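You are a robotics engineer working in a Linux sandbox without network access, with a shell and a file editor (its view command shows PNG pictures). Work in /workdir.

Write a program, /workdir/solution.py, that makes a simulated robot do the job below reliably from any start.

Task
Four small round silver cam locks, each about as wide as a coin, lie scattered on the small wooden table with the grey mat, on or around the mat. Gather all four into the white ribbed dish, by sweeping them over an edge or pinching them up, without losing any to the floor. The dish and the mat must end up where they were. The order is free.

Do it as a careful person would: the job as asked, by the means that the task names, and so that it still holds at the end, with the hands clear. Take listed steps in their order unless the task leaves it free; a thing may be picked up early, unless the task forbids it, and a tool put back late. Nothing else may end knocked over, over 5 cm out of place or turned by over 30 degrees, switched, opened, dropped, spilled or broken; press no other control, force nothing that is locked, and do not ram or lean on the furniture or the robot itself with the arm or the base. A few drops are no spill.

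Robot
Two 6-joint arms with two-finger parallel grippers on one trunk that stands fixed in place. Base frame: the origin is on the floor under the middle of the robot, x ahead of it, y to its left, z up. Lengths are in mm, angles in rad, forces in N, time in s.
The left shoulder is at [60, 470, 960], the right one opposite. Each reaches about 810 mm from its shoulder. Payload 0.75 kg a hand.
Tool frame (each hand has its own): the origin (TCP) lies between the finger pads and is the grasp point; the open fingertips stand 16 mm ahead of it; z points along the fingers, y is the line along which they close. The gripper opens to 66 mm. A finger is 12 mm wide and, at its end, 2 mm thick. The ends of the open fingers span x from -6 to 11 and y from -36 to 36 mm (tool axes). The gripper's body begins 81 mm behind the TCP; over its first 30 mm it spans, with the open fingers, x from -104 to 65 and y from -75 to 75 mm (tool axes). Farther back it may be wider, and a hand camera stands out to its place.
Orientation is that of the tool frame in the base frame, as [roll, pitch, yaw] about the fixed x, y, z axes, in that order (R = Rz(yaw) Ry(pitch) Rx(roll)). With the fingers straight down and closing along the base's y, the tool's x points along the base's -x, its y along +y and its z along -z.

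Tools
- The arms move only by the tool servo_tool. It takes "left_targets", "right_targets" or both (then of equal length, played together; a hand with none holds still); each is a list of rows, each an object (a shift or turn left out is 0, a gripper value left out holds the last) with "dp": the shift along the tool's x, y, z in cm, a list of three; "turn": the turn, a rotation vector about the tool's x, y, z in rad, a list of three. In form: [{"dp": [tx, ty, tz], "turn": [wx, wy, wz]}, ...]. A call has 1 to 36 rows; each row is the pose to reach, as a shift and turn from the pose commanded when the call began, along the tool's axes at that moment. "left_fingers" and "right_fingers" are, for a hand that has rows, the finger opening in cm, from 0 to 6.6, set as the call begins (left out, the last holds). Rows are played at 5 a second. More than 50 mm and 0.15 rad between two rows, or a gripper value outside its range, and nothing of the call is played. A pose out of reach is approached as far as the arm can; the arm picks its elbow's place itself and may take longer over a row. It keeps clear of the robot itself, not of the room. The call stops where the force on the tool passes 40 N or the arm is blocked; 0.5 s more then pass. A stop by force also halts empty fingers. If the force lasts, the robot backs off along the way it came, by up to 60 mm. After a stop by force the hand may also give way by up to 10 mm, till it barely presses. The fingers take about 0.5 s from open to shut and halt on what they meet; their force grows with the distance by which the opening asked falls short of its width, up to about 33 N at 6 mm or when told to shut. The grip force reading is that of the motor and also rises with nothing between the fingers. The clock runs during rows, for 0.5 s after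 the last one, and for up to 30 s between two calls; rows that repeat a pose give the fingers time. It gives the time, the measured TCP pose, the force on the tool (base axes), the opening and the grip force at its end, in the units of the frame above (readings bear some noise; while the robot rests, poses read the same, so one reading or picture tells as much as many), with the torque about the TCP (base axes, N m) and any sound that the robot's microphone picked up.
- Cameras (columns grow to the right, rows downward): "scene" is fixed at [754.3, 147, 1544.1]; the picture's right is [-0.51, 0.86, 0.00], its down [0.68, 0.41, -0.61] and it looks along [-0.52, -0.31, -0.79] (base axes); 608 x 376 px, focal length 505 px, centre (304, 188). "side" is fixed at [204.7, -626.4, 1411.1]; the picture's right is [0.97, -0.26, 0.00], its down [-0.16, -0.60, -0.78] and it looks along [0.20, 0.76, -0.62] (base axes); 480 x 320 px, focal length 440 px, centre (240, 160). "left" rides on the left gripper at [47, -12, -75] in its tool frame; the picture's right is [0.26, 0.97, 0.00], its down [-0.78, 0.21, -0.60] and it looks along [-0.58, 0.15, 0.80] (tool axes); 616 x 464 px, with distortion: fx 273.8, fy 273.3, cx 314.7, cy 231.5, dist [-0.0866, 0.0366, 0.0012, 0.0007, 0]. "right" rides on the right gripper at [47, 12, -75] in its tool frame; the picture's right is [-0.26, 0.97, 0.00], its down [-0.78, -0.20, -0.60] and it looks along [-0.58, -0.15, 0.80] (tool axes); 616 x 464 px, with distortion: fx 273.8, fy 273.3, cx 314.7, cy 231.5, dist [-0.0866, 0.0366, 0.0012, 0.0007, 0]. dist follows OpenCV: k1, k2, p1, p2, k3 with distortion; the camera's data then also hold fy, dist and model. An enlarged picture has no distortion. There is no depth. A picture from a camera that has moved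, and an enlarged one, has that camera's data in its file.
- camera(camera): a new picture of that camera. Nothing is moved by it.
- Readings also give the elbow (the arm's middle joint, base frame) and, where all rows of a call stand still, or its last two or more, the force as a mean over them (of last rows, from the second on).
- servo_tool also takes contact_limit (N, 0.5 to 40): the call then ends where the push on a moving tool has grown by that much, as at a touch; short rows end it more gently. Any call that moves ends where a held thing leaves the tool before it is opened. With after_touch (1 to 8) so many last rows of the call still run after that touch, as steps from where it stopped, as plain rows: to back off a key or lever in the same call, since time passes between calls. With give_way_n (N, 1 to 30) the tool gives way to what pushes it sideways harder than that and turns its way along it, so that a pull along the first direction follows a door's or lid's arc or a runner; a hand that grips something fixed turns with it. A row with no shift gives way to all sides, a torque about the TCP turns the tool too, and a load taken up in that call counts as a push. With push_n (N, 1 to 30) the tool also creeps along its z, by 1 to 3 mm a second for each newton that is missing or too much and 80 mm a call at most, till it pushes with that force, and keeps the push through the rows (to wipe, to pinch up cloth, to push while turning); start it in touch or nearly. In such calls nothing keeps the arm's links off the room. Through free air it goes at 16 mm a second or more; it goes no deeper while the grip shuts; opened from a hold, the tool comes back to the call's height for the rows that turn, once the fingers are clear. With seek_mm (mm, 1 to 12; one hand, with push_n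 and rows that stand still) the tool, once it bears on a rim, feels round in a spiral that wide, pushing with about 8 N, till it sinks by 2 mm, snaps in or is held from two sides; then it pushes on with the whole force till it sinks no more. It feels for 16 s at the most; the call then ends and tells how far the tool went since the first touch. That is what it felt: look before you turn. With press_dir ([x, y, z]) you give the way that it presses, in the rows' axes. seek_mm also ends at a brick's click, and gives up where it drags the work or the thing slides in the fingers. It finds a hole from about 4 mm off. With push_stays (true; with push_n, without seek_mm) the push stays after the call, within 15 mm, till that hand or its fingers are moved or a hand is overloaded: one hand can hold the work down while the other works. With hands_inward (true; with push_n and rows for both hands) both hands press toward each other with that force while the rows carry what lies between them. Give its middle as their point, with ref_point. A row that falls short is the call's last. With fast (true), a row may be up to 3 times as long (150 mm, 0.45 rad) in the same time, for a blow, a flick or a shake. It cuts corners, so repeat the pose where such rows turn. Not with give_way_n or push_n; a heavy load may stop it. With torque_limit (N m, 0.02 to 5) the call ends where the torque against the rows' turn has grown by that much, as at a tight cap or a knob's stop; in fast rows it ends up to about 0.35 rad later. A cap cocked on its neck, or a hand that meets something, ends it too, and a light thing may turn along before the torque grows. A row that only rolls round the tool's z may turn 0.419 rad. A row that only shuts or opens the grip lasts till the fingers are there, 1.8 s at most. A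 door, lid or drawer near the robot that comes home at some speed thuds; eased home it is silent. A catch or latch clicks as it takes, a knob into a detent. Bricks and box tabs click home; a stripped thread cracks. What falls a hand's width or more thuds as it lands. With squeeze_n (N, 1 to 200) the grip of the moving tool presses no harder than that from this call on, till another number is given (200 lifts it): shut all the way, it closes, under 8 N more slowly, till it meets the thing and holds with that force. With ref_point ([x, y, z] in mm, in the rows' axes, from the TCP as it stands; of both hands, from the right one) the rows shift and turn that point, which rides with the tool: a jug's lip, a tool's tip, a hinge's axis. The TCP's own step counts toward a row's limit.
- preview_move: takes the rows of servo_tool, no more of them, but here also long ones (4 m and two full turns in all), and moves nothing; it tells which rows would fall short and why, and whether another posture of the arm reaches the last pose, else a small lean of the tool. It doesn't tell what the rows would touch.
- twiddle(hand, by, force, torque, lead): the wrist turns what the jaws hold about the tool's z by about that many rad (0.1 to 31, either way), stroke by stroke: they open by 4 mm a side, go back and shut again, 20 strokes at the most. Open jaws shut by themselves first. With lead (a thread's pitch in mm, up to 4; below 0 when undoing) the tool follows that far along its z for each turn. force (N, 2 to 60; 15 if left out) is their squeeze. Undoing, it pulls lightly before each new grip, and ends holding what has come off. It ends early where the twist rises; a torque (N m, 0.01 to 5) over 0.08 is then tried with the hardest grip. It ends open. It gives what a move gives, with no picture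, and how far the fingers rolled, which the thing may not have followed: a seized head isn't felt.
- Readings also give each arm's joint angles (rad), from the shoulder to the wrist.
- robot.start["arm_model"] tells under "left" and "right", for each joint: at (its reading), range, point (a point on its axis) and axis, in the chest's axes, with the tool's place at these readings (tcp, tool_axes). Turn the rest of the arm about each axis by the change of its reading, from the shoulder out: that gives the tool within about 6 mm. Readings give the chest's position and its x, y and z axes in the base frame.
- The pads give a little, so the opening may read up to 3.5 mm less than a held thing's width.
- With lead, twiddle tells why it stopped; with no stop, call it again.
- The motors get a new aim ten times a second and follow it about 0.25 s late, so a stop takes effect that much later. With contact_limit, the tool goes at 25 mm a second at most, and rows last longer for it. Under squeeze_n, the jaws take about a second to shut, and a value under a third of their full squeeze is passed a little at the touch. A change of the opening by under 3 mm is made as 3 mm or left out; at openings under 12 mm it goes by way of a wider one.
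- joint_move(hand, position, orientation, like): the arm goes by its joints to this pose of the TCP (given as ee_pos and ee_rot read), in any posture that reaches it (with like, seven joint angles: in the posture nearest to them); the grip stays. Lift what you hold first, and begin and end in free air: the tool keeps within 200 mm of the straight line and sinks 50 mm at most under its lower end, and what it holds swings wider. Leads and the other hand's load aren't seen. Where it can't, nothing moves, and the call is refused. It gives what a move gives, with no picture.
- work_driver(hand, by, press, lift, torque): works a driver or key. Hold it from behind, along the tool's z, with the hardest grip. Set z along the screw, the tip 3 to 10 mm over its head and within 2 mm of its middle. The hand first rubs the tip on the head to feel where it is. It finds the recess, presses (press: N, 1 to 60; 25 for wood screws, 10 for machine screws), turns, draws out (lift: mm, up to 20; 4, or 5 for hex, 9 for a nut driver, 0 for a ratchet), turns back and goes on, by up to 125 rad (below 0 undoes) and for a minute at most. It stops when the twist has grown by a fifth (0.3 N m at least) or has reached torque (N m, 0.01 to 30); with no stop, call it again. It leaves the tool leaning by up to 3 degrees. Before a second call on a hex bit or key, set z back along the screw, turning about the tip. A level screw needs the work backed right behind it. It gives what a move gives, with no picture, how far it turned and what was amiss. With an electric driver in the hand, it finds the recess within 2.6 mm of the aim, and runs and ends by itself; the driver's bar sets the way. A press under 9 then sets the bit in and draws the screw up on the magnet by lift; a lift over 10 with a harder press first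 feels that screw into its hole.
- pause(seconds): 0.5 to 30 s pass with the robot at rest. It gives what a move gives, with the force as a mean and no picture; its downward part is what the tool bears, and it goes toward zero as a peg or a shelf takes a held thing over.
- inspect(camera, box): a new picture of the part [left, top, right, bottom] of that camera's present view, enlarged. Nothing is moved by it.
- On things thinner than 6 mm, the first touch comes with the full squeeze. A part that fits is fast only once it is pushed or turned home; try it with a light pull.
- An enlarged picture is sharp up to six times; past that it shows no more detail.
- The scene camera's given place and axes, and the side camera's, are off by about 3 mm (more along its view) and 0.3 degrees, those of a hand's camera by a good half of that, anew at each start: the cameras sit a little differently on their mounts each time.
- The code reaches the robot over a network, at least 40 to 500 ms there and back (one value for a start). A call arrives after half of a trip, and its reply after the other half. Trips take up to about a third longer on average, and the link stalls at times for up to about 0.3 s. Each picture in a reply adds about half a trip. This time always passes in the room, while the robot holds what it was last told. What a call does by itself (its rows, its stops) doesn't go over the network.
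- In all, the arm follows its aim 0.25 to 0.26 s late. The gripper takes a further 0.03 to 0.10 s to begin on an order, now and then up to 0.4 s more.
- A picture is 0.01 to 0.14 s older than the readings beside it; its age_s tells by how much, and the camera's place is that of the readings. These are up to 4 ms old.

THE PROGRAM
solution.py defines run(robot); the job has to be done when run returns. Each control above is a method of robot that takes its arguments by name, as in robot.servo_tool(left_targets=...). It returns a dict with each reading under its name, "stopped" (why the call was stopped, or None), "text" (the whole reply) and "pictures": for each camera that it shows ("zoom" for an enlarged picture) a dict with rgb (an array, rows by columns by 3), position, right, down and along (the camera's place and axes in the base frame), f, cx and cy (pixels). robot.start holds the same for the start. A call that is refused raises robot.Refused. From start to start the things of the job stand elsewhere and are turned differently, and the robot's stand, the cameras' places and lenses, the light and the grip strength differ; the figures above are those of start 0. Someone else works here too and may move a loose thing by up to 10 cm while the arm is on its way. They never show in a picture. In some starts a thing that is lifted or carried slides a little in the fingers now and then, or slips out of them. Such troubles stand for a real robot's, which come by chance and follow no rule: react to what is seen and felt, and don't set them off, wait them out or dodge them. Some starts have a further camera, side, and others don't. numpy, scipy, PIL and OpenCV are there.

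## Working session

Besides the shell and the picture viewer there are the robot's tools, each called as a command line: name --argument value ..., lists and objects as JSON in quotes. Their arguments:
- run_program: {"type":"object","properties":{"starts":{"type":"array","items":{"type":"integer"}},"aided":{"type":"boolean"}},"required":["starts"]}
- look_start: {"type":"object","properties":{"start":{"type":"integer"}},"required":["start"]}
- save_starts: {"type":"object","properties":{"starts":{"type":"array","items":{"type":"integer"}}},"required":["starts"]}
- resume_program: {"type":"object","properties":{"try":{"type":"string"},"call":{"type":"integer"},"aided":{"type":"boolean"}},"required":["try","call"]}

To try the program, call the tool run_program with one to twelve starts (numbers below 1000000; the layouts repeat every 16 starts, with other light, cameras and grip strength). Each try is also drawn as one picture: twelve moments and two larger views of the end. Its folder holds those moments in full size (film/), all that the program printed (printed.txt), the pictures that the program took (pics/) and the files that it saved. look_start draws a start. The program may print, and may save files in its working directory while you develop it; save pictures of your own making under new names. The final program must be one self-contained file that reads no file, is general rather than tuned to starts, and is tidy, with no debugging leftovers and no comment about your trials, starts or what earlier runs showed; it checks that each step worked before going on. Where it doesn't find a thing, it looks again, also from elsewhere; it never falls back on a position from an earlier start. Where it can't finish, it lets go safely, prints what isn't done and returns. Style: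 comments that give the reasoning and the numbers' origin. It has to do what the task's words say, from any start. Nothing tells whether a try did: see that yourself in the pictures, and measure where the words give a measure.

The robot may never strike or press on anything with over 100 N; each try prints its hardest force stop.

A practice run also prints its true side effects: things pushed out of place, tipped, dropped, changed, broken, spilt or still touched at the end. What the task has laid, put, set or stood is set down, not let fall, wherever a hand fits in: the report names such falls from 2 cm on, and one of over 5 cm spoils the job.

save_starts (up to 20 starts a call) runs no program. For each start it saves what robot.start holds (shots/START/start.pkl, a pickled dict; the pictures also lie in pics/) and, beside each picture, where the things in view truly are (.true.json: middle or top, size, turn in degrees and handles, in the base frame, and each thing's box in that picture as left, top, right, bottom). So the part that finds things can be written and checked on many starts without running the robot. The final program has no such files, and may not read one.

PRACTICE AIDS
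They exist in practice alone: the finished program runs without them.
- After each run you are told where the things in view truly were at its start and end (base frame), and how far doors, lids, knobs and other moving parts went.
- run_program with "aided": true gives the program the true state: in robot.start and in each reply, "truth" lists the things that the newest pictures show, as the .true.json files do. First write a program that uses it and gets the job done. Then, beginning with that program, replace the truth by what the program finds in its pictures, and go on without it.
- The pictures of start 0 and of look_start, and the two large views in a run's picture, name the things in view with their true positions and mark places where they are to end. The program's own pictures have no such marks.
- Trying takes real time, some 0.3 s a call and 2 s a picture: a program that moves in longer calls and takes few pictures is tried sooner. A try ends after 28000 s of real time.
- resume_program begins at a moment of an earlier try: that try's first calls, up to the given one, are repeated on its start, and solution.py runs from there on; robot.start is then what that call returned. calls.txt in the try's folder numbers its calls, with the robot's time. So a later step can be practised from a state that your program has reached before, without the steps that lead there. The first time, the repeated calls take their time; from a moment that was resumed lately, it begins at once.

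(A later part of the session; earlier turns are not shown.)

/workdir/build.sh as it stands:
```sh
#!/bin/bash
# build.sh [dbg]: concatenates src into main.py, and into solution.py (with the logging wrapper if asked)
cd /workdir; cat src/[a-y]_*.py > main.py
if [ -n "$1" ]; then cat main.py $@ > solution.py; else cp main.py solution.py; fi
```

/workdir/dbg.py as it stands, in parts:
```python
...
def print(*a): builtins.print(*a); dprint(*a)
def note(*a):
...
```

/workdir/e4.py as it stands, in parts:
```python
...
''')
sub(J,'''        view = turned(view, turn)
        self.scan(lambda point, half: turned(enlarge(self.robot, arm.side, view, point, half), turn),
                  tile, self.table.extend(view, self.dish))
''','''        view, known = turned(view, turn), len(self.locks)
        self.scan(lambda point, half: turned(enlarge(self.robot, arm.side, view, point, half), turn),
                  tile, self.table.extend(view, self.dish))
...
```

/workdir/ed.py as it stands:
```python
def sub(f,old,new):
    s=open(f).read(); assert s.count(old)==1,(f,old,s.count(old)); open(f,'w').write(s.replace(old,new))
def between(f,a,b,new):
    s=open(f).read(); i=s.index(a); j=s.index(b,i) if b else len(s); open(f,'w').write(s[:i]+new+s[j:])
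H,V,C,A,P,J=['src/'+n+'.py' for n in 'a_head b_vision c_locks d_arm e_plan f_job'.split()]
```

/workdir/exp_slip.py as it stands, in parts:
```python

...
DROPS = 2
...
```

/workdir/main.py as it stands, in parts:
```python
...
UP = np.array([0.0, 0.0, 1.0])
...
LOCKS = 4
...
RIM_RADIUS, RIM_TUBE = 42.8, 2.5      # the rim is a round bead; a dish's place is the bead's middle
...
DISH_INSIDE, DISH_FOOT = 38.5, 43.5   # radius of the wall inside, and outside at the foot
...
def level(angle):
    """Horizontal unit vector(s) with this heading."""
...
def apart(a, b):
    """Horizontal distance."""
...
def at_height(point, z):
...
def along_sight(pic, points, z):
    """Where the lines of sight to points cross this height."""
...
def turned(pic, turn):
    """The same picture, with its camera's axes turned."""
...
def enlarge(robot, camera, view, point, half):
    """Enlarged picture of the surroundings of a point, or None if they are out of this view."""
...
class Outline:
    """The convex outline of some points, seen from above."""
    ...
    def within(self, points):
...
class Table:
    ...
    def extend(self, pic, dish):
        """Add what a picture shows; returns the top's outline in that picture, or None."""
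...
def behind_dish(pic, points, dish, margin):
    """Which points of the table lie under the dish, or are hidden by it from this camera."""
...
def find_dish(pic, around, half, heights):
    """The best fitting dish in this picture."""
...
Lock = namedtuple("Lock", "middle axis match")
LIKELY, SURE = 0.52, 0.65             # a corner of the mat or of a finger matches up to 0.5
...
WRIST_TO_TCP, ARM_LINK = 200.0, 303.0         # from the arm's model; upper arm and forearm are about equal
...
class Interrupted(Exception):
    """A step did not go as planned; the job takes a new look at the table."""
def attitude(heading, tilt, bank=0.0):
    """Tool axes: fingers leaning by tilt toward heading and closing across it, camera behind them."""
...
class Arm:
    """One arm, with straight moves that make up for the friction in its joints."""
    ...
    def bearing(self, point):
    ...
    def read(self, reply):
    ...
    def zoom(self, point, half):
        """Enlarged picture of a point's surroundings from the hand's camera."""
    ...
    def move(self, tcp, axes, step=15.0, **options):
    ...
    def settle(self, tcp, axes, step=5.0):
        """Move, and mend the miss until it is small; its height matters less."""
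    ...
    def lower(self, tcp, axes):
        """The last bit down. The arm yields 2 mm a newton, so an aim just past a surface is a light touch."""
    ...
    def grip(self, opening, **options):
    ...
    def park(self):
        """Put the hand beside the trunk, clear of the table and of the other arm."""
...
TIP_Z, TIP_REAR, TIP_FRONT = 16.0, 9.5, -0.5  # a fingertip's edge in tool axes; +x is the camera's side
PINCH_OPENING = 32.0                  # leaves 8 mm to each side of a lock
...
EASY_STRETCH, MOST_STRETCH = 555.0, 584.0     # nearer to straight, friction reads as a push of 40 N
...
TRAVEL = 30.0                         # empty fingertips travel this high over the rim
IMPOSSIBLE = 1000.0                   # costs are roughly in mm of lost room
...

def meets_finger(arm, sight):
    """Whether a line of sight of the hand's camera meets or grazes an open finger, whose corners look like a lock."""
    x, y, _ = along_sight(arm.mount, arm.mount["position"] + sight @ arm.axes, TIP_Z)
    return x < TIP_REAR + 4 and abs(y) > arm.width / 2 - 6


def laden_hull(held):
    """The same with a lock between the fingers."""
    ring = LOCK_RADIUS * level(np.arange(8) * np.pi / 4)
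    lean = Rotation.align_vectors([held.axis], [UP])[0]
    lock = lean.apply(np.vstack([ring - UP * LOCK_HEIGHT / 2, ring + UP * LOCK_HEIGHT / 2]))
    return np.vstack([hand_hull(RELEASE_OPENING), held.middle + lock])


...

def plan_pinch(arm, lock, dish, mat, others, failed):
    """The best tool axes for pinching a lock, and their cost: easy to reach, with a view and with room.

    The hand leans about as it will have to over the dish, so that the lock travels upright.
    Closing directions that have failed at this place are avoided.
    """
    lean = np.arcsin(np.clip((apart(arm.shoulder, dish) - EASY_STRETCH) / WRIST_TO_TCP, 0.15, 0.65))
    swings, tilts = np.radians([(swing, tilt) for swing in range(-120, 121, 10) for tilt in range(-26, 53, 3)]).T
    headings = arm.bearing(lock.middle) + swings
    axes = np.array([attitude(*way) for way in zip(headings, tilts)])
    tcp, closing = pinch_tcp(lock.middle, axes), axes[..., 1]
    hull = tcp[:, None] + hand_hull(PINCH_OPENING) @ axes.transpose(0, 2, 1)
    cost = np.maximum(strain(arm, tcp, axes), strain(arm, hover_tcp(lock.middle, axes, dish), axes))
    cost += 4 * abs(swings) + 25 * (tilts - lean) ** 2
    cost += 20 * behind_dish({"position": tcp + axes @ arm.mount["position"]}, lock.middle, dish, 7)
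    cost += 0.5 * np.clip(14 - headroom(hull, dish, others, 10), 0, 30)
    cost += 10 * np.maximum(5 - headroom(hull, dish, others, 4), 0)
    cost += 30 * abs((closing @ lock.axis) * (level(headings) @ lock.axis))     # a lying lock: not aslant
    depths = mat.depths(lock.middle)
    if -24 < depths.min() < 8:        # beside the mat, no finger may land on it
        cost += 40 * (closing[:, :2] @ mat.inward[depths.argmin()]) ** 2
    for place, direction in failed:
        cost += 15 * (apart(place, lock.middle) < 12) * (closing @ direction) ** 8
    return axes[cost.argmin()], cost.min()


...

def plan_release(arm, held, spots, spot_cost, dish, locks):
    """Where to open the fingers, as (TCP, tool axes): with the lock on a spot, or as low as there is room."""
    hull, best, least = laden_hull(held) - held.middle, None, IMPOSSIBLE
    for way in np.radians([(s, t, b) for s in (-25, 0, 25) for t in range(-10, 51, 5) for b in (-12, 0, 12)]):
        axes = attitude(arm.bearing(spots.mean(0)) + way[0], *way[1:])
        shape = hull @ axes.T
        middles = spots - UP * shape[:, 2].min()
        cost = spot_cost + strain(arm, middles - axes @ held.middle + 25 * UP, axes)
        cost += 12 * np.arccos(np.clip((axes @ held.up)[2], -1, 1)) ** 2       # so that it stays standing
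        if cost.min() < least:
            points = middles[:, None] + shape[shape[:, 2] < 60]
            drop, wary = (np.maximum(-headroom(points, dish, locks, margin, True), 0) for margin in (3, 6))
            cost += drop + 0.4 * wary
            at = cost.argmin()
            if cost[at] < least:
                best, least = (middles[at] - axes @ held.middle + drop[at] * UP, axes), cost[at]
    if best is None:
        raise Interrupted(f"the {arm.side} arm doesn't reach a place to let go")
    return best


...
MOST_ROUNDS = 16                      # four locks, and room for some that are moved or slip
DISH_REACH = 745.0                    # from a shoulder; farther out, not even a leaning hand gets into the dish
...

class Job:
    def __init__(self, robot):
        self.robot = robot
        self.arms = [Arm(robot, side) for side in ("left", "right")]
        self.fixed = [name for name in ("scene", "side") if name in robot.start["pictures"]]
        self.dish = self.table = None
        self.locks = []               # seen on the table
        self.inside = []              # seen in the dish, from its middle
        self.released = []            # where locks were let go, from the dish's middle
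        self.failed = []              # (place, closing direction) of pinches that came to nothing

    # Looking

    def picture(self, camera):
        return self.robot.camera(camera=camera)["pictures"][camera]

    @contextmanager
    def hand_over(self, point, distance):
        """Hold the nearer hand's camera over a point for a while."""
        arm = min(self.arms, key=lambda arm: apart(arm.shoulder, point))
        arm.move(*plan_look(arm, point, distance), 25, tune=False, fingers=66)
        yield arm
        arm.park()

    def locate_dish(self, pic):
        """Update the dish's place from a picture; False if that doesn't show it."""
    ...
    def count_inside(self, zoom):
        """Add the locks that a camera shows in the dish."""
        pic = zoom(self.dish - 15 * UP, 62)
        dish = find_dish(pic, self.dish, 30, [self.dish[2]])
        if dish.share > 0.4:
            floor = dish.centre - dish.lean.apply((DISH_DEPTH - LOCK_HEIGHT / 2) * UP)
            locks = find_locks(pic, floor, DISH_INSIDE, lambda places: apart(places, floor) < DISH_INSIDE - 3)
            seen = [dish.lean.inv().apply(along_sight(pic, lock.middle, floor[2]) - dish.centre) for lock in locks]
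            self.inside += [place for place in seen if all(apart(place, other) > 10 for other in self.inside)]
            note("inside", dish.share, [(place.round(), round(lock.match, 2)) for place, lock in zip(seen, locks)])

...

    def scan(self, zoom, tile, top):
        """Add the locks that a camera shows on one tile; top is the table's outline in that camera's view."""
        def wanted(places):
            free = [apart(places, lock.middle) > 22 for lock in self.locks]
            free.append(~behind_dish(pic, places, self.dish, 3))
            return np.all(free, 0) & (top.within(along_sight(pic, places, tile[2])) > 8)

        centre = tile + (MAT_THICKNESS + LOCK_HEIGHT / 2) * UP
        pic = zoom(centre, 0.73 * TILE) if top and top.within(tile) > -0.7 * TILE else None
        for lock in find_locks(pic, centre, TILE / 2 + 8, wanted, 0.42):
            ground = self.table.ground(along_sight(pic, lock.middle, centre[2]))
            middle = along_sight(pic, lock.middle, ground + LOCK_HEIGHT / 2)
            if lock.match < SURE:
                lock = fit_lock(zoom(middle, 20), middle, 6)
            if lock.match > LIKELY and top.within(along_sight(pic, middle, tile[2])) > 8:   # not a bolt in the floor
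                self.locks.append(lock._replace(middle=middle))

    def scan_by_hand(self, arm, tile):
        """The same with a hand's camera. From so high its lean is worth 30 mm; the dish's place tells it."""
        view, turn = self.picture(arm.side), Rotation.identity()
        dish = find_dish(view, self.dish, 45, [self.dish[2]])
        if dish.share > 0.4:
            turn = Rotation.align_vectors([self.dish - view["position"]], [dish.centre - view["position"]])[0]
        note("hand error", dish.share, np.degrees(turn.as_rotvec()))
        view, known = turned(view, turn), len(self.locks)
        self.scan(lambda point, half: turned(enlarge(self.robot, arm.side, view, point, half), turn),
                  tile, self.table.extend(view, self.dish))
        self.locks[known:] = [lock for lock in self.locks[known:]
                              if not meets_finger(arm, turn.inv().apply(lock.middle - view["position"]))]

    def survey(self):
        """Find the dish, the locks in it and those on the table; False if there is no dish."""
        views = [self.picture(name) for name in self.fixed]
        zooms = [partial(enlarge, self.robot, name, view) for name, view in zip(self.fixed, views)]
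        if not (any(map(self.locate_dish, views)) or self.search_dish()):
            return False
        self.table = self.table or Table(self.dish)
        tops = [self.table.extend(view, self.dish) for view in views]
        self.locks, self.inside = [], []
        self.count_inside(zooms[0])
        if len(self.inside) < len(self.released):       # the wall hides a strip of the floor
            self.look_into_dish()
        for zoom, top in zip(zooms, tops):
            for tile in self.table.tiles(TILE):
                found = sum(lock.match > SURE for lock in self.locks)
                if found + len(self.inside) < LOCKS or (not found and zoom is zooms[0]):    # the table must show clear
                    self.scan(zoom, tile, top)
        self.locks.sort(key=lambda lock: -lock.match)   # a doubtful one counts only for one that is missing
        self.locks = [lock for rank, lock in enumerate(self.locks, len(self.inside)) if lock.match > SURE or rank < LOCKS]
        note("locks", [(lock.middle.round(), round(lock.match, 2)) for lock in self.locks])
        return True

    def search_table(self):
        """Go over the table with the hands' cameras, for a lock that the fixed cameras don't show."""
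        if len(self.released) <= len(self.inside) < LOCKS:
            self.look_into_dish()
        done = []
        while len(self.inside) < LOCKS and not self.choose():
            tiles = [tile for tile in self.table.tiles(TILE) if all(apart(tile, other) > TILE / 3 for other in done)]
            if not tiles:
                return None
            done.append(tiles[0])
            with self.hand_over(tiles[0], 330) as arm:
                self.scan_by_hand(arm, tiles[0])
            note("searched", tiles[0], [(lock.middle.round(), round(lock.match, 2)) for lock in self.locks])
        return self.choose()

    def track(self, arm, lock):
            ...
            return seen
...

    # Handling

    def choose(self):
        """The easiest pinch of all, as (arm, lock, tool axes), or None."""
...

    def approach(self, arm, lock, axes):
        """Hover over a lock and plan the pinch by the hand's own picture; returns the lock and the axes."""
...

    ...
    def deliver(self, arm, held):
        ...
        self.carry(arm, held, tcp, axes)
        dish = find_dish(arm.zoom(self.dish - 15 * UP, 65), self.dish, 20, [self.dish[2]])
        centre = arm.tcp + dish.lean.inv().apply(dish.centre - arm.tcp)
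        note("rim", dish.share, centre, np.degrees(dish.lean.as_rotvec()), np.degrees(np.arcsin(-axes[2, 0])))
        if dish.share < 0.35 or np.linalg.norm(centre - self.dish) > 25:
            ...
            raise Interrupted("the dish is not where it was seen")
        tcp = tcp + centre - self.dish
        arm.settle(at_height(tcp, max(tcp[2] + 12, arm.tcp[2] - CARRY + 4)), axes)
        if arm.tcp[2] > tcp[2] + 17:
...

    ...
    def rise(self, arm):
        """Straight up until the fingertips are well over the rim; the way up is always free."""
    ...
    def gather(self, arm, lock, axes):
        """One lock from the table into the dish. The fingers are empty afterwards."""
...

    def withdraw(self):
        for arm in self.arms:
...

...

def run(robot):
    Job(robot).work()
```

run_program --starts '[212,213,214,215,200,201,203,207]' --aided true

```text
start 212: the program ran to its end; ended at 451 s after 193 calls; force stops 0; side effects: none; picture: runs/015_start212/film.png
truly, at the start (base frame, mm): cam lock middle [559.0, -70.0, 794.0], turned -90.0 degrees; ramekin middle [489.0, -190.0, 803.0], turned 0.0 degrees; cam lock middle [519.0, -10.0, 794.0], turned -90.0 degrees; cam lock middle [469.0, -70.0, 794.0], turned -90.0 degrees; cam lock middle [429.0, -10.0, 794.0], turned -90.0 degrees; heatproof iron mat middle [519.0, -30.0, 784.0], turned -90.0 degrees; lift platform middle [548.0, -100.0, 760.0], slid to -0.0 (shut 0.0, open 500.0)
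truly, at the end (base frame, mm): cam lock middle [501.0, -182.0, 794.0], turned -96.0 degrees; ramekin middle [489.0, -190.0, 803.0], turned 0.0 degrees; cam lock middle [475.0, -193.0, 794.0], turned -72.0 degrees; cam lock middle [488.0, -137.0, 786.0], turned -83.0 degrees; cam lock middle [491.0, -218.0, 795.0], turned 58.0 degrees; heatproof iron mat middle [519.0, -30.0, 784.0], turned -90.0 degrees; lift platform middle [548.0, -100.0, 760.0], slid to -0.0 (shut 0.0, open 500.0)
truly, parts that move: lift platform slides from 0 (shut) to 500 (open) mm: -0 at the start, -0 to -0 on the way, -0 at the end; cabinet lift crank turns from 0 (shut) to 360 (open) degrees: -0 at the start, -0 to -0 on the way, -0 at the end
drop
the lock has slipped out
the lock is not where it was seen
drop
the lock has slipped out
Not done: 3 of 4 cam locks show in the dish, 1 on the table.

start 213: the program ran to its end; ended at 284 s after 144 calls; force stops 0; side effects: none; picture: runs/015_start213/film.png
truly, at the start (base frame, mm): cam lock middle [640.0, 109.0, 794.0], turned -90.0 degrees; ramekin middle [570.0, -11.0, 803.0], turned 0.0 degrees; cam lock middle [600.0, 169.0, 794.0], turned -90.0 degrees; cam lock middle [550.0, 109.0, 794.0], turned -90.0 degrees; cam lock middle [510.0, 169.0, 794.0], turned -90.0 degrees
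truly, at the end (base frame, mm): cam lock middle [611.0, 32.0, 786.0], turned -98.0 degrees; ramekin middle [570.0, -11.0, 803.0], turned 0.0 degrees; cam lock middle [595.0, 35.0, 787.0], turned -137.0 degrees; cam lock middle [589.0, -25.0, 794.0], turned -86.0 degrees; cam lock middle [569.0, -41.0, 795.0], turned 93.0 degrees; heatproof iron mat middle [600.0, 148.0, 784.0], turned -90.0 degrees
truly, parts that move: lift platform slides from 0 (shut) to 500 (open) mm: -0 at the start, -0 to -0 on the way, -0 at the end; cabinet lift crank turns from 0 (shut) to 360 (open) degrees: -0 at the start, -0 to -0 on the way, -0 at the end
drop
the lock has slipped out
drop
the lock has slipped out
Not done: 3 of 4 cam locks show in the dish, 2 on the table.

start 214: the program ran to its end; ended at 481 s after 253 calls; force stops 0; side effects: none; picture: runs/015_start214/film.png
truly, at the start (base frame, mm): cam lock middle [578.0, -20.0, 794.0], turned -90.0 degrees; ramekin middle [508.0, -140.0, 803.0], turned 0.0 degrees; cam lock middle [538.0, 40.0, 794.0], turned -90.0 degrees; cam lock middle [488.0, -20.0, 794.0], turned -90.0 degrees; cam lock middle [448.0, 40.0, 794.0], turned -90.0 degrees; heatproof iron mat middle [538.0, 20.0, 784.0], turned -90.0 degrees; lift platform middle [567.0, -50.0, 760.0], slid to -0.0 (shut 0.0, open 500.0)
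truly, at the end (base frame, mm): cam lock middle [521.0, -130.0, 794.0], turned -98.0 degrees; ramekin middle [512.0, -146.0, 803.0], turned -3.0 degrees; cam lock middle [501.0, -141.0, 794.0], turned -72.0 degrees; cam lock middle [512.0, -154.0, 796.0], turned 151.0 degrees; cam lock middle [527.0, -157.0, 794.0], turned -133.0 degrees; heatproof iron mat middle [539.0, 22.0, 784.0], turned -90.0 degrees
truly, parts that move: lift platform slides from 0 (shut) to 500 (open) mm: -0 at the start, -0 to -0 on the way, -0 at the end; cabinet lift crank turns from 0 (shut) to 360 (open) degrees: -0 at the start, -0 to -0 on the way, -0 at the end
drop
the lock has slipped out
drop
the lock has slipped out
All four cam locks are in the dish.

start 215: the program ran to its end; ended at 344 s after 172 calls; force stops 0; side effects: none; picture: runs/015_start215/film.png
truly, at the start (base frame, mm): cam lock middle [610.0, -20.0, 794.0], turned -90.0 degrees; ramekin middle [540.0, -140.0, 803.0], turned 0.0 degrees; cam lock middle [570.0, 40.0, 794.0], turned -90.0 degrees; cam lock middle [520.0, -20.0, 794.0], turned -90.0 degrees; cam lock middle [480.0, 40.0, 794.0], turned -90.0 degrees; heatproof iron mat middle [570.0, 20.0, 784.0], turned -90.0 degrees
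truly, at the end (base frame, mm): cam lock middle [535.0, -138.0, 794.0], turned -65.0 degrees; ramekin middle [542.0, -142.0, 803.0], turned -1.0 degrees; cam lock middle [546.0, -155.0, 794.0], turned -138.0 degrees; cam lock middle [552.0, -127.0, 794.0], turned -75.0 degrees; cam lock middle [564.0, -157.0, 794.0], turned -110.0 degrees
truly, parts that move: lift platform slides from 0 (shut) to 500 (open) mm: -0 at the start, -0 to -0 on the way, -0 at the end; cabinet lift crank turns from 0 (shut) to 360 (open) degrees: -0 at the start, -0 to -0 on the way, -0 at the end
the lock is no longer in its place
drop
the lock has slipped out
drop
the lock has slipped out
All four cam locks are in the dish.

start 200: the program ran to its end; ended at 484 s after 203 calls; force stops 0; side effects: none; picture: runs/015_start200/film.png
truly, at the start (base frame, mm): cam lock middle [640.0, 105.0, 794.0], turned -90.0 degrees; ramekin middle [570.0, -15.0, 803.0], turned 0.0 degrees; cam lock middle [600.0, 165.0, 794.0], turned -90.0 degrees; cam lock middle [550.0, 105.0, 794.0], turned -90.0 degrees; cam lock middle [510.0, 165.0, 794.0], turned -90.0 degrees; heatproof iron mat middle [600.0, 145.0, 784.0], turned -90.0 degrees; lift platform middle [629.0, 75.0, 760.0], slid to -0.0 (shut 0.0, open 500.0)
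truly, at the end (base frame, mm): cam lock middle [594.0, -2.0, 795.0], turned 77.0 degrees; ramekin middle [569.0, -16.0, 803.0], turned 0.0 degrees; cam lock middle [736.0, -17.0, 788.0], turned 158.0 degrees; cam lock middle [580.0, -31.0, 794.0], turned -91.0 degrees; cam lock middle [559.0, 12.0, 796.0], turned -61.0 degrees; heatproof iron mat middle [601.0, 145.0, 784.0], turned -90.0 degrees
truly, parts that move: lift platform slides from 0 (shut) to 500 (open) mm: -0 at the start, -0 to -0 on the way, -0 at the end; cabinet lift crank turns from 0 (shut) to 360 (open) degrees: -0 at the start, -0 to -0 on the way, -0 at the end
drop
the lock has slipped out
drop
the lock has slipped out
Not done: 3 of 4 cam locks show in the dish, 2 on the table.

start 201: the program ran to its end; ended at 582 s after 295 calls; force stops 0; side effects: none; picture: runs/015_start201/film.png
truly, at the start (base frame, mm): cam lock middle [540.0, -75.0, 794.0], turned -90.0 degrees; ramekin middle [470.0, -195.0, 803.0], turned 0.0 degrees; cam lock middle [500.0, -15.0, 794.0], turned -90.0 degrees; cam lock middle [450.0, -75.0, 794.0], turned -90.0 degrees; cam lock middle [410.0, -15.0, 794.0], turned -90.0 degrees; heatproof iron mat middle [500.0, -35.0, 784.0], turned -90.0 degrees; lift platform middle [529.0, -105.0, 760.0], slid to -0.0 (shut 0.0, open 500.0)
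truly, at the end (base frame, mm): cam lock middle [484.0, -186.0, 794.0], turned -98.0 degrees; ramekin middle [470.0, -195.0, 803.0], turned 0.0 degrees; cam lock middle [457.0, -189.0, 794.0], turned -96.0 degrees; cam lock middle [476.0, -212.0, 794.0], turned 179.0 degrees; cam lock middle [467.0, -200.0, 796.0], turned -49.0 degrees; heatproof iron mat middle [500.0, -35.0, 784.0], turned -90.0 degrees; lift platform middle [529.0, -105.0, 760.0], slid to -0.0 (shut 0.0, open 500.0)
truly, parts that move: lift platform slides from 0 (shut) to 500 (open) mm: -0 at the start, -0 to -0 on the way, -0 at the end; cabinet lift crank turns from 0 (shut) to 360 (open) degrees: -0 at the start, -0 to -0 on the way, -0 at the end
drop
the lock has slipped out
drop
the lock has slipped out
Not done: 3 of 4 cam locks show in the dish, 1 on the table.

start 203: the program ran to its end; ended at 381 s after 206 calls; force stops 0; side effects: none; picture: runs/015_start203/film.png
truly, at the start (base frame, mm): cam lock middle [590.0, -48.0, 794.0], turned -90.0 degrees; ramekin middle [520.0, -168.0, 803.0], turned 0.0 degrees; cam lock middle [550.0, 12.0, 794.0], turned -90.0 degrees; cam lock middle [500.0, -48.0, 794.0], turned -90.0 degrees; cam lock middle [460.0, 12.0, 794.0], turned -90.0 degrees; heatproof iron mat middle [550.0, -8.0, 784.0], turned -90.0 degrees; lift platform middle [579.0, -78.0, 760.0], slid to -0.0 (shut 0.0, open 500.0)
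truly, at the end (base frame, mm): cam lock middle [525.0, -184.0, 794.0], turned -128.0 degrees; ramekin middle [520.0, -168.0, 803.0], turned 0.0 degrees; cam lock middle [531.0, -152.0, 794.0], turned -77.0 degrees; cam lock middle [521.0, -116.0, 786.0], turned -95.0 degrees; cam lock middle [512.0, -164.0, 795.0], turned 124.0 degrees
truly, parts that move: lift platform slides from 0 (shut) to 500 (open) mm: -0 at the start, -0 to -0 on the way, -0 at the end; cabinet lift crank turns from 0 (shut) to 360 (open) degrees: -0 at the start, -0 to -0 on the way, -0 at the end
drop
the lock has slipped out
drop
the lock has slipped out
Not done: 3 of 4 cam locks show in the dish, 2 on the table.

start 207: the program ran to its end; ended at 326 s after 163 calls; force stops 0; side effects: none; picture: runs/015_start207/film.png
truly, at the start (base frame, mm): cam lock middle [640.0, 112.0, 794.0], turned -90.0 degrees; ramekin middle [570.0, -8.0, 803.0], turned 0.0 degrees; cam lock middle [600.0, 172.0, 794.0], turned -90.0 degrees; cam lock middle [550.0, 112.0, 794.0], turned -90.0 degrees; cam lock middle [510.0, 172.0, 794.0], turned -90.0 degrees
truly, at the end (base frame, mm): cam lock middle [556.0, -9.0, 796.0], turned -122.0 degrees; ramekin middle [570.0, -8.0, 803.0], turned 0.0 degrees; cam lock middle [576.0, -36.0, 795.0], turned -176.0 degrees; cam lock middle [583.0, 2.0, 794.0], turned -60.0 degrees; cam lock middle [590.0, -27.0, 795.0], turned -144.0 degrees; heatproof iron mat middle [600.0, 152.0, 784.0], turned -90.0 degrees
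truly, parts that move: lift platform slides from 0 (shut) to 500 (open) mm: -0 at the start, -0 to -0 on the way, -0 at the end; cabinet lift crank turns from 0 (shut) to 360 (open) degrees: -0 at the start, -0 to -0 on the way, -0 at the end
drop
the lock has slipped out
the lock is not where it was seen
drop
the lock has slipped out
All four cam locks are in the dish.
```

```bash
cd /workdir; for s in 212 213 200 201 203; do echo == $s; grep -E "# (inside|locks|chosen|DROP|release|searched)|^[a-zA-Z]" runs/015_start$s/dbg.txt | grep -v LEADS | sed -E 's/[()]//g; s/ +/ /g' | awk '!/searched/ || c++%6==0' | tail -17 | cut -c1-210; done
```

```text
== 212
 # locks [[517., -11., 787.], 0.92, [558., -71., 787.], 0.91, [ 369., -161., 779.], 0.81, [ 485., -133., 779.], 0.54]
 # chosen right [557.7 -70.9 787.3] 22.00
 # release [ 12.1 7.1 -30.4] -0.91
 # inside 0.98 [[ 13., 8., -30.], 0.9]
 # locks [[518., -11., 787.], 0.93, [ 369., -161., 779.], 0.83]
 # chosen right [517.9 -11.2 787.3] 25.00
 # release [-11.8 -0.4 -27. ] -0.00
 # inside 0.97 [[ 13., 8., -30.], 0.9, [-13., -3., -30.], 0.93]
 # locks [[ 369., -161., 779.], 0.84, [ 486., -133., 779.], 0.55]
 # chosen right [ 369.3 -161.3 779.3] 10.00
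 # release [ 8.7 -12.2 -22.5] 4.89
 # inside 0.97 [[ 13., 8., -30.], 0.89, [-13., -3., -30.], 0.92]
 # inside 1.00 [[-15., -2., -30.], 0.87, [ 12., 9., -30.], 1.0, [ 1., -27., -31.], 0.77]
 # locks [[ 486., -133., 779.], 0.52]
 # inside 1.00 [[-15., -2., -30.], 0.88, [ 12., 9., -30.], 0.99, [ 1., -27., -31.], 0.77]
 # searched [ 415.4 -102.9 773.3] [[ 486., -133., 779.], 0.52]
Not done: 3 of 4 cam locks show in the dish, 1 on the table.
== 213
 # chosen left [595.9 161.5 793.8] 34.00
 # DROP at [16. 83. 14.]
drop
the lock has slipped out
 # inside 0.78 []
 # locks [[607., 24., 786.], 0.95, [546., 101., 794.], 0.9, [506., 161., 794.], 0.88, [591., 27., 786.], 0.86]
 # chosen left [546.1 101. 793.8] 34.00
 # release [ 11. -13.2 -11.6] 16.68
 # inside 0.79 [[ 15., -15., -30.], 0.94]
 # locks [[607., 25., 786.], 0.93, [506., 161., 794.], 0.91, [591., 27., 786.], 0.85]
 # chosen left [506. 160.8 793.8] 28.00
 # release [ 0.3 -19.3 -4.8] 22.44
 # inside 0.78 [[ 20., -14., -30.], 0.9, [ -1., -31., -30.], 0.76]
 # locks [[607., 25., 786.], 0.91, [591., 27., 786.], 0.87]
 # inside 0.96 [[ 19., -14., -31.], 0.98, [ -0., -30., -30.], 0.77, [-17., -26., -30.], 0.57]
 # searched [688.9 36.6 779.8] [[607., 25., 786.], 0.91, [591., 27., 786.], 0.87]
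Not done: 3 of 4 cam locks show in the dish, 2 on the table.
== 200
 # chosen left [547.5 108.2 794.2] 34.00
 # release [ 11.3 -11.6 -13.4] 15.25
 # inside 0.96 [[ 12., -14., -30.], 0.96]
 # locks [[507., 169., 794.], 0.99, [635., 54., 786.], 0.87]
 # chosen left [507.2 168.7 794.2] 28.00
 # release [21.6 0.9 -6.7] 21.20
 # inside 0.96 [[ 11., -15., -30.], 0.95, [-10., 28., -30.], 0.69]
 # locks [[635., 54., 786.], 0.88]
 # chosen left [635.1 53.8 786.2] 52.00
 # release [ 19.9 -0.4 -14.6] 13.45
 # inside 0.94 [[ 11., -15., -30.], 0.9, [-10., 28., -30.], 0.68]
 # inside 1.00 [[ 8., -16., -30.], 0.99, [ 25., 12., -31.], 0.77, [ -8., 29., -30.], 0.77]
 # locks []
 # inside 1.00 [[ 8., -16., -30.], 0.97, [ 25., 12., -31.], 0.77, [ -8., 29., -30.], 0.79]
 # searched [510.4 77.3 780.2] []
 # searched [599.4 256.7 780.2] [[732., -10., 786.], 0.77]
Not done: 3 of 4 cam locks show in the dish, 2 on the table.
== 201
 # inside 0.84 [[-12., 6., -30.], 0.87, [ 14., 9., -30.], 0.73]
 # locks [[ 450., -127., 785.], 0.67, [ 463., -132., 785.], 0.53]
 # chosen right [ 450.1 -126.8 784.7] 31.00
 # release [ 7.4 -12.4 -28. ] -0.42
 # inside 0.78 [[ 14., 9., -30.], 0.69, [-12., 6., -30.], 0.83]
 # inside 1.00 [[-13., 8., -30.], 0.9, [ 13., 9., -30.], 1.03, [ 4., -15., -30.], 0.82]
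 # locks []
 # inside 1.00 [[-13., 8., -30.], 0.91, [ 13., 9., -30.], 1.03, [ 4., -15., -30.], 0.83]
 # searched [ 537.6 -106.9 778.7] [[ 579., -174., 785.], 0.81]
 # chosen right [ 578.6 -173.6 784.7] 13.00
 # release [ -0.7 -0.3 -20.3] 6.72
 # inside 0.80 [[-12., 6., -30.], 0.72, [ 15., 9., -30.], 0.67, [ -2., -10., -30.], 0.54]
 # inside 1.00 [[-13., 9., -30.], 0.88, [ 15., 9., -30.], 1.02, [ -4., -4., -30.], 0.64, [ 4., -16., -30.], 0.86]
 # locks []
 # searched [515.6 -30.4 778.7] []
 # searched [653.6 114.1 778.7] [[ 439., -231., 785.], 0.62]
Not done: 3 of 4 cam locks show in the dish, 1 on the table.
== 203
 # locks [[590., -50., 790.], 0.86, [550., 11., 790.], 0.85, [513., -90., 782.], 0.77]
 # chosen right [550.2 10.6 790.3] 37.00
 # release [ 8.5 14.3 -28.5] -0.49
 # inside 0.98 [[ 12., 16., -30.], 0.81]
 # locks [[590., -50., 790.], 0.89, [513., -90., 782.], 0.76]
 # chosen right [590.3 -50. 790.3] 37.00
 # release [ 7.5 -10. -27.3] 0.30
 # inside 0.98 [[ 4., -15., -30.], 0.85, [ 12., 16., -30.], 0.81]
 # locks [[513., -91., 782.], 0.77]
 # chosen right [512.6 -90.5 782.3] 10.00
 # release [ -7.8 7.8 -27.1] 0.65
 # inside 0.98 [[ 5., -16., -30.], 0.8, [ 12., 16., -30.], 0.82, [ -8., 4., -30.], 0.58]
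 # locks []
 # inside 1.00 [[ 5., -15., -31.], 1.05, [ 11., 16., -30.], 1.01, [ -8., 5., -29.], 0.68]
 # searched [460.8 -81.4 776.3] [[ 522., -117., 782.], 0.85]
 # searched [541.8 -77.4 776.3] [[ 522., -117., 782.], 0.85]
Not done: 3 of 4 cam locks show in the dish, 2 on the table.
```

```bash
cd /workdir; cat > t34.py <<'EOF'
import pickle,numpy as np,json,glob
exec(open('main.py').read())
class Rb: start=pickle.load(open('shots/0/start.pkl','rb'))
arms=[Arm(Rb,s) for s in('left','right')]
for D in [(489,-190),(508,-140),(540,-140),(570,-11),(470,-195),(560,-80)]:
    dish=np.array([*D,824.]); M=dish+(30,160,0)
    mat=Outline(np.array([M+(sx*130,sy*75,0) for sx in(-1,1) for sy in(-1,1)]))
    print(D,'angles 0..330')
    for d in (52,60,68,76,84,92):
        row=[]
        for a in np.radians(range(0,360,30)):
            m=at_height(dish+d*level(a),786.)
            row.append(min(plan_pinch(arm,Lock(m,UP,1),dish,mat,[],[])[1] for arm in arms))
        print('  ',d,' '.join('%4d'%min(r,999) for r in row))
EOF
python3 t34.py; grep -h "truly, at the start" -r runs/01*/printed.txt 2>/dev/null | head -1; python3 - <<'EOF'
import json,glob
S=set()
for s in range(16):
    for f in glob.glob(f'shots/{s}/pics/*scene*.true.json'):
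        t=json.load(open(f)); t=t if isinstance(t,list) else t.get('things',t)
        print(s,[o.get('centre') for o in t if o['name']=='ramekin'],end='; ')
EOF
```

```text
(489, -190) angles 0..330
   52  521  522  519  449  331  310  391  455  371  317  329  474
   60  266  310  310  121   19   21   22   73   19   24   26  118
   68   46  117  132   17    2    6    6    4    4    8   11   16
   76   12   14   22    6    4    2    1    0    0    3    5    7
   84    6    5   14    3    4    1    0    0    0    2    4    3
   92    2    1   10    3    3    0    0    0    0    0    1    2
(508, -140) angles 0..330
   52  521  533  522  404  342  311  334  434  412  315  349  519
   60  397  414  397   23   15   16   19   50   24   22   27  357
   68  257  289  227    6    0    1    5    4    6    6   11  213
   76  118  192   24    4    2    0    1    0    0    2    5   22
   84   23   99   13    4    2    0    0    0    0    1    3    7
   92   12   19   12    3    2    0    0    0    0    0    0    3
(540, -140) angles 0..330
   52  525  537  525  451  304  300  352  450  372  291  450  519
   60  437  441  443  200   18   19   21   67   20   22   78  430
   68  314  347  329   20    1    2    5    5    4    6   22  247
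   76  216  254  266    9    4    0    1    0    0    2    7   27
   84   67  202  185    8    4    0    0    0    0    1    3   11
   92   24  142   26    7    3    0    0    0    0    0    0    5
(570, -11) angles 0..330
   52  540  520  517  282  338  388  330  377  317  296  517  517
   60  527  502  444   20   16   16   17   15   16   19  388  517
   68  505  502  118    5    1    1    2    1    1    3   31  443
   76  480  227   14    4    3    0    1    0    0    1    9  102
   84  999   21    8    4    3    0    0    0    0    0    1   15
   92  999   10    8    3    3    0    0    0    0    0    0    4
(470, -195) angles 0..330
   52  510  521  519  452  299  297  390  471  381  310  322  440
   60  135  253  229   95   17   21   21   99   19   23   26   72
   68   17   52   22   10    2    6    5    5    4    8   10   11
   76    5    8   17    4    3    2    1    0    0    3    5    4
   84    2    1   10    3    3    1    0    0    0    2    4    3
   92    0    0    6    3    2    0    0    0    0    0    1    2
(560, -80) angles 0..330
   52  525  538  522  440  353  298  317  381  392  338  450  518
   60  497  466  469   30   15   16   18   15   17   20  301  506
   68  427  416  286   11    0    1    3    0    3    5   25  370
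   76  389  374   27    5    3    0    1    0    0    2   10   28
   84  328  340   14    5    3    0    0    0    0    0    2    8
   92  297  315   13    4    2    0    0    0    0    0    0    4
0 [[478.0, -190.0, 803.0]]; 1 [[520.0, -156.0, 803.0]]; 2 [[470.0, -186.0, 803.0]]; 3 [[520.0, -110.0, 803.0]]; 4 [[489.0, -190.0, 803.0]]; 5 [[570.0, -11.0, 803.0]]; 6 [[508.0, -140.0, 803.0]]; 7 [[540.0, -140.0, 803.0]]; 8 [[570.0, -15.0, 803.0]]; 9 [[470.0, -195.0, 803.0]]; 10 [[513.0, -140.0, 803.0]]; 11 [[520.0, -168.0, 803.0]]; 12 [[520.0, -99.0, 803.0]]; 13 [[520.0, -96.0, 803.0]]; 14 [[491.0, -190.0, 803.0]]; 15 [[570.0, -8.0, 803.0]]; 
```

```bash
cd /workdir; cat > e5.py <<'EOF'
from ed import *
# planning
sub(P,'''def plan_pinch(''','''def dish_lean(arm, dish, most):
    """The tilt of the fingers with which the arm gets over the dish at ease."""
    return np.arcsin(np.clip((apart(arm.shoulder, dish) - EASY_STRETCH) / WRIST_TO_TCP, 0.15, most))


def plan_pinch(''')
sub(P,'''    lean = np.arcsin(np.clip((apart(arm.shoulder, dish) - EASY_STRETCH) / WRIST_TO_TCP, 0.15, 0.65))
''','')
sub(P,'''25 * (tilts - lean) ** 2''','''25 * (tilts - dish_lean(arm, dish, 0.65)) ** 2''')
sub(P,'''def plan_release(''','''def dish_places(table, dish, locks):
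    """Places near by that the dish can slide to without meeting a lock, the mat or the table's edge."""
    shifts = np.vstack([size * level(np.arange(12) * np.pi / 6) for size in (30, 50, 70)])
    ways = dish + np.linspace(0.3, 1, 6)[:, None, None] * shifts
    room = [table.top.within(ways) - 15, abs(table.mat.within(ways)) - 5] + [apart(ways, lock) - 10 for lock in locks]
    return (dish + shifts)[np.min(room, (0, 1)) > DISH_FOOT]


def plan_hold(arm, dish, place):
    """A pose with the dish's wall between the fingertips, from which the arm can slide it to a place."""
    axes = attitude(arm.bearing(dish), max(dish_lean(arm, dish, 0.78), dish_lean(arm, place, 0.78)))
    return dish + RIM_RADIUS * axes[:, 1] * -np.sign(arm.shoulder[1]) - axes @ (4.5, 0, 7), axes


def plan_release(''')
# job
sub(J,'''        self.dish = self.table = None
''','''        self.dish = self.table = None
        self.homes = []               # where the dish stood each time it was slid away
''')
sub(J,'''    # Looking

''','''    def nearer_arm(self, point):
        return min(self.arms, key=lambda arm: apart(arm.shoulder, point))

    def gathered(self):
        """The locks in the dish: a glint can pass for one, so only as many count as were put there."""
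        return min(len(self.inside), len(self.released))

    # Looking

''')
sub(J,'''        arm = min(self.arms, key=lambda arm: apart(arm.shoulder, point))
        arm.move(*plan_look''','''        arm = self.nearer_arm(point)
        arm.move(*plan_look''')
sub(J,'''            self.inside += [place for place in seen if all(apart(place, other) > 10 for other in self.inside)]
''','''            self.inside = seen + [place for place in self.inside if all(apart(place, other) > 10 for other in seen)]
''')
sub(J,'''            free = [apart(places, lock.middle) > 22 for lock in self.locks]
''','''            free = [apart(places, lock.middle) > 22 for lock in self.locks if lock.match > SURE]
''')
sub(J,'''                self.locks.append(lock._replace(middle=middle))
''','''                twins = [other for other in self.locks if apart(other.middle, middle) < 12]
                self.locks = [other for other in self.locks if apart(other.middle, middle) >= 12]
                self.locks.append(max(twins + [lock._replace(middle=middle)], key=lambda twin: twin.match))
''')
sub(J,'''        view, known = turned(view, turn), len(self.locks)
        self.scan(lambda point, half: turned(enlarge(self.robot, arm.side, view, point, half), turn),
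                  tile, self.table.extend(view, self.dish))
        self.locks[known:] = [lock for lock in self.locks[known:]
                              if not meets_finger(arm, turn.inv().apply(lock.middle - view["position"]))]
''','''        view = turned(view, turn)
        self.scan(lambda point, half: turned(enlarge(self.robot, arm.side, view, point, half), turn),
                  tile, self.table.extend(view, self.dish),
                  lambda places: meets_finger(arm, (places - view["position"]) @ turn.as_matrix()))
''')
sub(J,'''    def scan(self, zoom, tile, top):''','''    def scan(self, zoom, tile, top, hidden=None):''')
sub(J,'''            free.append(~behind_dish(pic, places, self.dish, 3))
''','''            free += [~behind_dish(pic, places, self.dish, 3)] + ([~hidden(places)] if hidden else [])
''')
between(P,'def meets_finger(','def laden_hull(','''def meets_finger(arm, sights):
    """Which lines of sight of the hand's camera meet or graze an open finger, whose corners look like locks."""
    at = along_sight(arm.mount, arm.mount["position"] + sights @ arm.axes, TIP_Z)
    return (at[..., 0] < TIP_REAR + 5) & (abs(at[..., 1]) > arm.width / 2 - 7)


''')
sub(J,'''if found + len(self.inside) < LOCKS or''','''if found + self.gathered() < LOCKS or''')
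sub(J,'''enumerate(self.locks, len(self.inside))''','''enumerate(self.locks, self.gathered())''')
sub(J,'''        while len(self.inside) < LOCKS and not self.choose():''','''        while self.gathered() < LOCKS and not self.choose(self.dish):''')
sub(J,'''        return self.choose()
''','''        return self.choose(self.dish)
''')
between(J,'    def choose(self):','    def approach(','''    def choose(self, dish):
        """The easiest pinch of all while the dish stands at this place, or None."""
        best = None
        for lock in self.locks:
            tries = sum(apart(place, lock.middle) < 12 for place, _ in self.failed)
            others = [other.middle for other in self.locks if other is not lock]
            for arm in self.arms if tries < (4 if lock.match > SURE else 2) else []:
                axes, cost = plan_pinch(arm, lock, dish, self.table.mat, others, self.failed)
                # Far from its shoulder a hand can't go deep into the dish, or can only pass the lock on.
                distance = apart(arm.shoulder, dish)
                cost += 90 if distance > DISH_REACH else 0.35 * max(distance - 620, 0)
                cost += 200 * max(SURE - lock.match, 0)
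                if cost < (best.cost if best else IMPOSSIBLE / 4):
                    best = Choice(arm, lock, axes, cost)
        return best

''')
sub(J,'''

class Job:''','''
Choice = namedtuple("Choice", "arm lock axes cost")


class Job:''')
sub(J,'''    # Handling
''','''    def aim_at_dish(self, arm):
        """Where the dish is in the terms of a hand that hovers over it."""
        dish = find_dish(arm.zoom(self.dish - 15 * UP, 65), self.dish, 20, [self.dish[2]])
        centre = arm.tcp + dish.lean.inv().apply(dish.centre - arm.tcp)
        note("rim", dish.share, centre, np.degrees(dish.lean.as_rotvec()), np.degrees(np.arcsin(-arm.axes[2, 0])))
        if dish.share < 0.35 or np.linalg.norm(centre - self.dish) > 25:
            any(self.locate_dish(self.picture(name)) for name in [arm.side] + self.fixed)
            raise Interrupted("the dish is not where it was seen")
        return centre

    # Handling
''')
between(J,'''        dish = find_dish(arm.zoom(self.dish - 15 * UP, 65), self.dish, 20, [self.dish[2]])
        centre = arm.tcp + dish.lean.inv().apply(dish.centre - arm.tcp)
        note("rim", dish.share, centre, np.degrees(dish.lean.as_rotvec()), np.degrees(np.arcsin(-axes[2, 0])))''','''        tcp = tcp + centre - self.dish
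''','''        centre = self.aim_at_dish(arm)
''')
between(J,'    def withdraw(self):','def run(robot)','''    def slide_dish(self, place):
        """Take the dish by its wall and slide it to a place; the next look tells where it got to."""
        arm = self.nearer_arm(self.dish)
        tcp, axes = plan_hold(arm, self.dish, place)
        note("slide", arm.side, self.dish, place)
        arm.move(tcp + (TRAVEL + TIP_Z) * UP, axes, 22, fingers=PINCH_OPENING)
        tcp = tcp + self.aim_at_dish(arm) - self.dish
        arm.settle(tcp + 20 * UP, axes)
        arm.lower(tcp, axes)
        try:
            arm.grip(0, squeeze_n=20)
            note("wall", arm.width)
            arm.settle(tcp + place - self.dish, axes)
        finally:
            arm.grip(PINCH_OPENING)

    def make_room(self):
        """Slide the dish away from a lock that has come to lie too close to it; False if that is no help."""
        if len(self.homes) >= 2 or all(apart(lock.middle, self.dish) > 110 for lock in self.locks):
            return False
        self.failed = []
        options = [(choice.cost + apart(place, self.dish), place)
                   for place in dish_places(self.table, self.dish, [lock.middle for lock in self.locks])
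                   if apart(self.nearer_arm(place).shoulder, place) < DISH_REACH - 10 and (choice := self.choose(place))]
        if options:
            self.homes.append(self.dish)
            self.slide_dish(min(options, key=lambda option: option[0])[1])
        return bool(options)

    def displaced(self):
        return bool(self.homes) and apart(self.dish, self.homes[0]) > 5

    # The whole job

    def collect(self):
        """One step toward having all locks in the dish; False if there is none left to take."""
        choice = self.choose(self.dish) or self.search_table()
        if choice:
            self.gather(*choice[:3])
        return bool(choice) or self.make_room()

    def put_back(self):
        if self.displaced():
            self.slide_dish(self.homes[0])
        return self.displaced()

    def repeat(self, step, most):
        """Repeat a step with a new look each time, so that things which were moved or have slipped are found again."""
        for rounds_left in range(most, -1, -1):
            try:
                for arm in self.arms:
                    self.rise(arm)
                    arm.park()
                if not (self.survey() and rounds_left and step()):
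                    return
            except (Interrupted, self.robot.Refused) as why:
                print(why)

    def work(self):
        self.repeat(self.collect, MOST_ROUNDS)
        if self.homes:
            self.repeat(self.put_back, 4)
        if self.dish is None:
            print("Not done: the dish was not found.")
        elif len(self.inside) < LOCKS or any(lock.match > SURE for lock in self.locks):
            print(f"Not done: {len(self.inside)} of {LOCKS} cam locks show in the dish, {len(self.locks)} on the table.")
        elif self.displaced():
            print("Not done: the cam locks are in the dish, but the dish is not back in its place.")
        else:
            print("All four cam locks are in the dish.")


''')
EOF
python3 e5.py; ./build.sh dbg.py exp_slip.py; python3 -V; python3 -m pyflakes main.py 2>&1 | head; grep -n "cam\|drop" runs/015_start212/calls.txt | head -3; tail -5 runs/015_start212/calls.txt | cut -c1-200
```

```text
Python 3.13.15
python3.13: No module named pyflakes
5:5 10.4 s camera
24:24 53.9 s camera
34:34 76.1 s camera
189 440.5 s inspect
190 441.6 s inspect
191 442.6 s inspect
192 449.6 s servo_tool
193 450.9 s joint_move
```

run_program --starts '[212,213,203]' --aided true

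```text
start 212: the program ran to its end; ended at 372 s after 161 calls; force stops 0; side effects: none; picture: runs/016_start212/film.png
truly, at the start (base frame, mm): cam lock middle [559.0, -70.0, 794.0], turned -90.0 degrees; ramekin middle [489.0, -190.0, 803.0], turned 0.0 degrees; cam lock middle [519.0, -10.0, 794.0], turned -90.0 degrees; cam lock middle [469.0, -70.0, 794.0], turned -90.0 degrees; cam lock middle [429.0, -10.0, 794.0], turned -90.0 degrees; heatproof iron mat middle [519.0, -30.0, 784.0], turned -90.0 degrees; lift platform middle [548.0, -100.0, 760.0], slid to -0.0 (shut 0.0, open 500.0)
truly, at the end (base frame, mm): cam lock middle [482.0, -184.0, 794.0], turned -123.0 degrees; ramekin middle [489.0, -190.0, 803.0], turned 0.0 degrees; cam lock middle [504.0, -186.0, 794.0], turned -125.0 degrees; cam lock middle [515.0, -201.0, 796.0], turned 178.0 degrees; cam lock middle [483.0, -203.0, 795.0], turned -121.0 degrees; heatproof iron mat middle [519.0, -30.0, 784.0], turned -90.0 degrees; lift platform middle [548.0, -100.0, 760.0], slid to -0.0 (shut 0.0, open 500.0)
truly, parts that move: lift platform slides from 0 (shut) to 500 (open) mm: -0 at the start, -0 to -0 on the way, -0 at the end; cabinet lift crank turns from 0 (shut) to 360 (open) degrees: -0 at the start, -0 to -0 on the way, -0 at the end
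drop
the lock has slipped out
drop
the lock has slipped out
All four cam locks are in the dish.

start 213: the program ran to its end; ended at 553 s after 281 calls; force stops 0; side effects: none; picture: runs/016_start213/film.png
truly, at the start (base frame, mm): cam lock middle [640.0, 109.0, 794.0], turned -90.0 degrees; ramekin middle [570.0, -11.0, 803.0], turned 0.0 degrees; cam lock middle [600.0, 169.0, 794.0], turned -90.0 degrees; cam lock middle [550.0, 109.0, 794.0], turned -90.0 degrees; cam lock middle [510.0, 169.0, 794.0], turned -90.0 degrees
truly, at the end (base frame, mm): cam lock middle [581.0, -18.0, 794.0], turned -52.0 degrees; ramekin middle [570.0, -6.0, 803.0], turned 10.0 degrees; cam lock middle [550.0, -11.0, 796.0], turned 152.0 degrees; cam lock middle [583.0, 3.0, 796.0], turned 113.0 degrees; cam lock middle [600.0, -5.0, 795.0], turned 74.0 degrees
truly, parts that move: lift platform slides from 0 (shut) to 500 (open) mm: -0 at the start, -0 to -0 on the way, -0 at the end; cabinet lift crank turns from 0 (shut) to 360 (open) degrees: -0 at the start, -0 to -0 on the way, -0 at the end
drop
the lock has slipped out
drop
the lock has slipped out
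the fingers didn't close on one lock
All four cam locks are in the dish.

start 203: the program ran to its end; ended at 325 s after 187 calls; force stops 0; side effects: none; picture: runs/016_start203/film.png
truly, at the start (base frame, mm): cam lock middle [590.0, -48.0, 794.0], turned -90.0 degrees; ramekin middle [520.0, -168.0, 803.0], turned 0.0 degrees; cam lock middle [550.0, 12.0, 794.0], turned -90.0 degrees; cam lock middle [500.0, -48.0, 794.0], turned -90.0 degrees; cam lock middle [460.0, 12.0, 794.0], turned -90.0 degrees; heatproof iron mat middle [550.0, -8.0, 784.0], turned -90.0 degrees; lift platform middle [579.0, -78.0, 760.0], slid to -0.0 (shut 0.0, open 500.0)
truly, at the end (base frame, mm): cam lock middle [511.0, -170.0, 794.0], turned -125.0 degrees; ramekin middle [520.0, -168.0, 803.0], turned 0.0 degrees; cam lock middle [529.0, -152.0, 794.0], turned -79.0 degrees; cam lock middle [531.0, -182.0, 794.0], turned -127.0 degrees; cam lock middle [541.0, -164.0, 795.0], turned -141.0 degrees
truly, parts that move: lift platform slides from 0 (shut) to 500 (open) mm: -0 at the start, -0 to -0 on the way, -0 at the end; cabinet lift crank turns from 0 (shut) to 360 (open) degrees: -0 at the start, -0 to -0 on the way, -0 at the end
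drop
the lock has slipped out
drop
the lock has slipped out
All four cam locks are in the dish.
```

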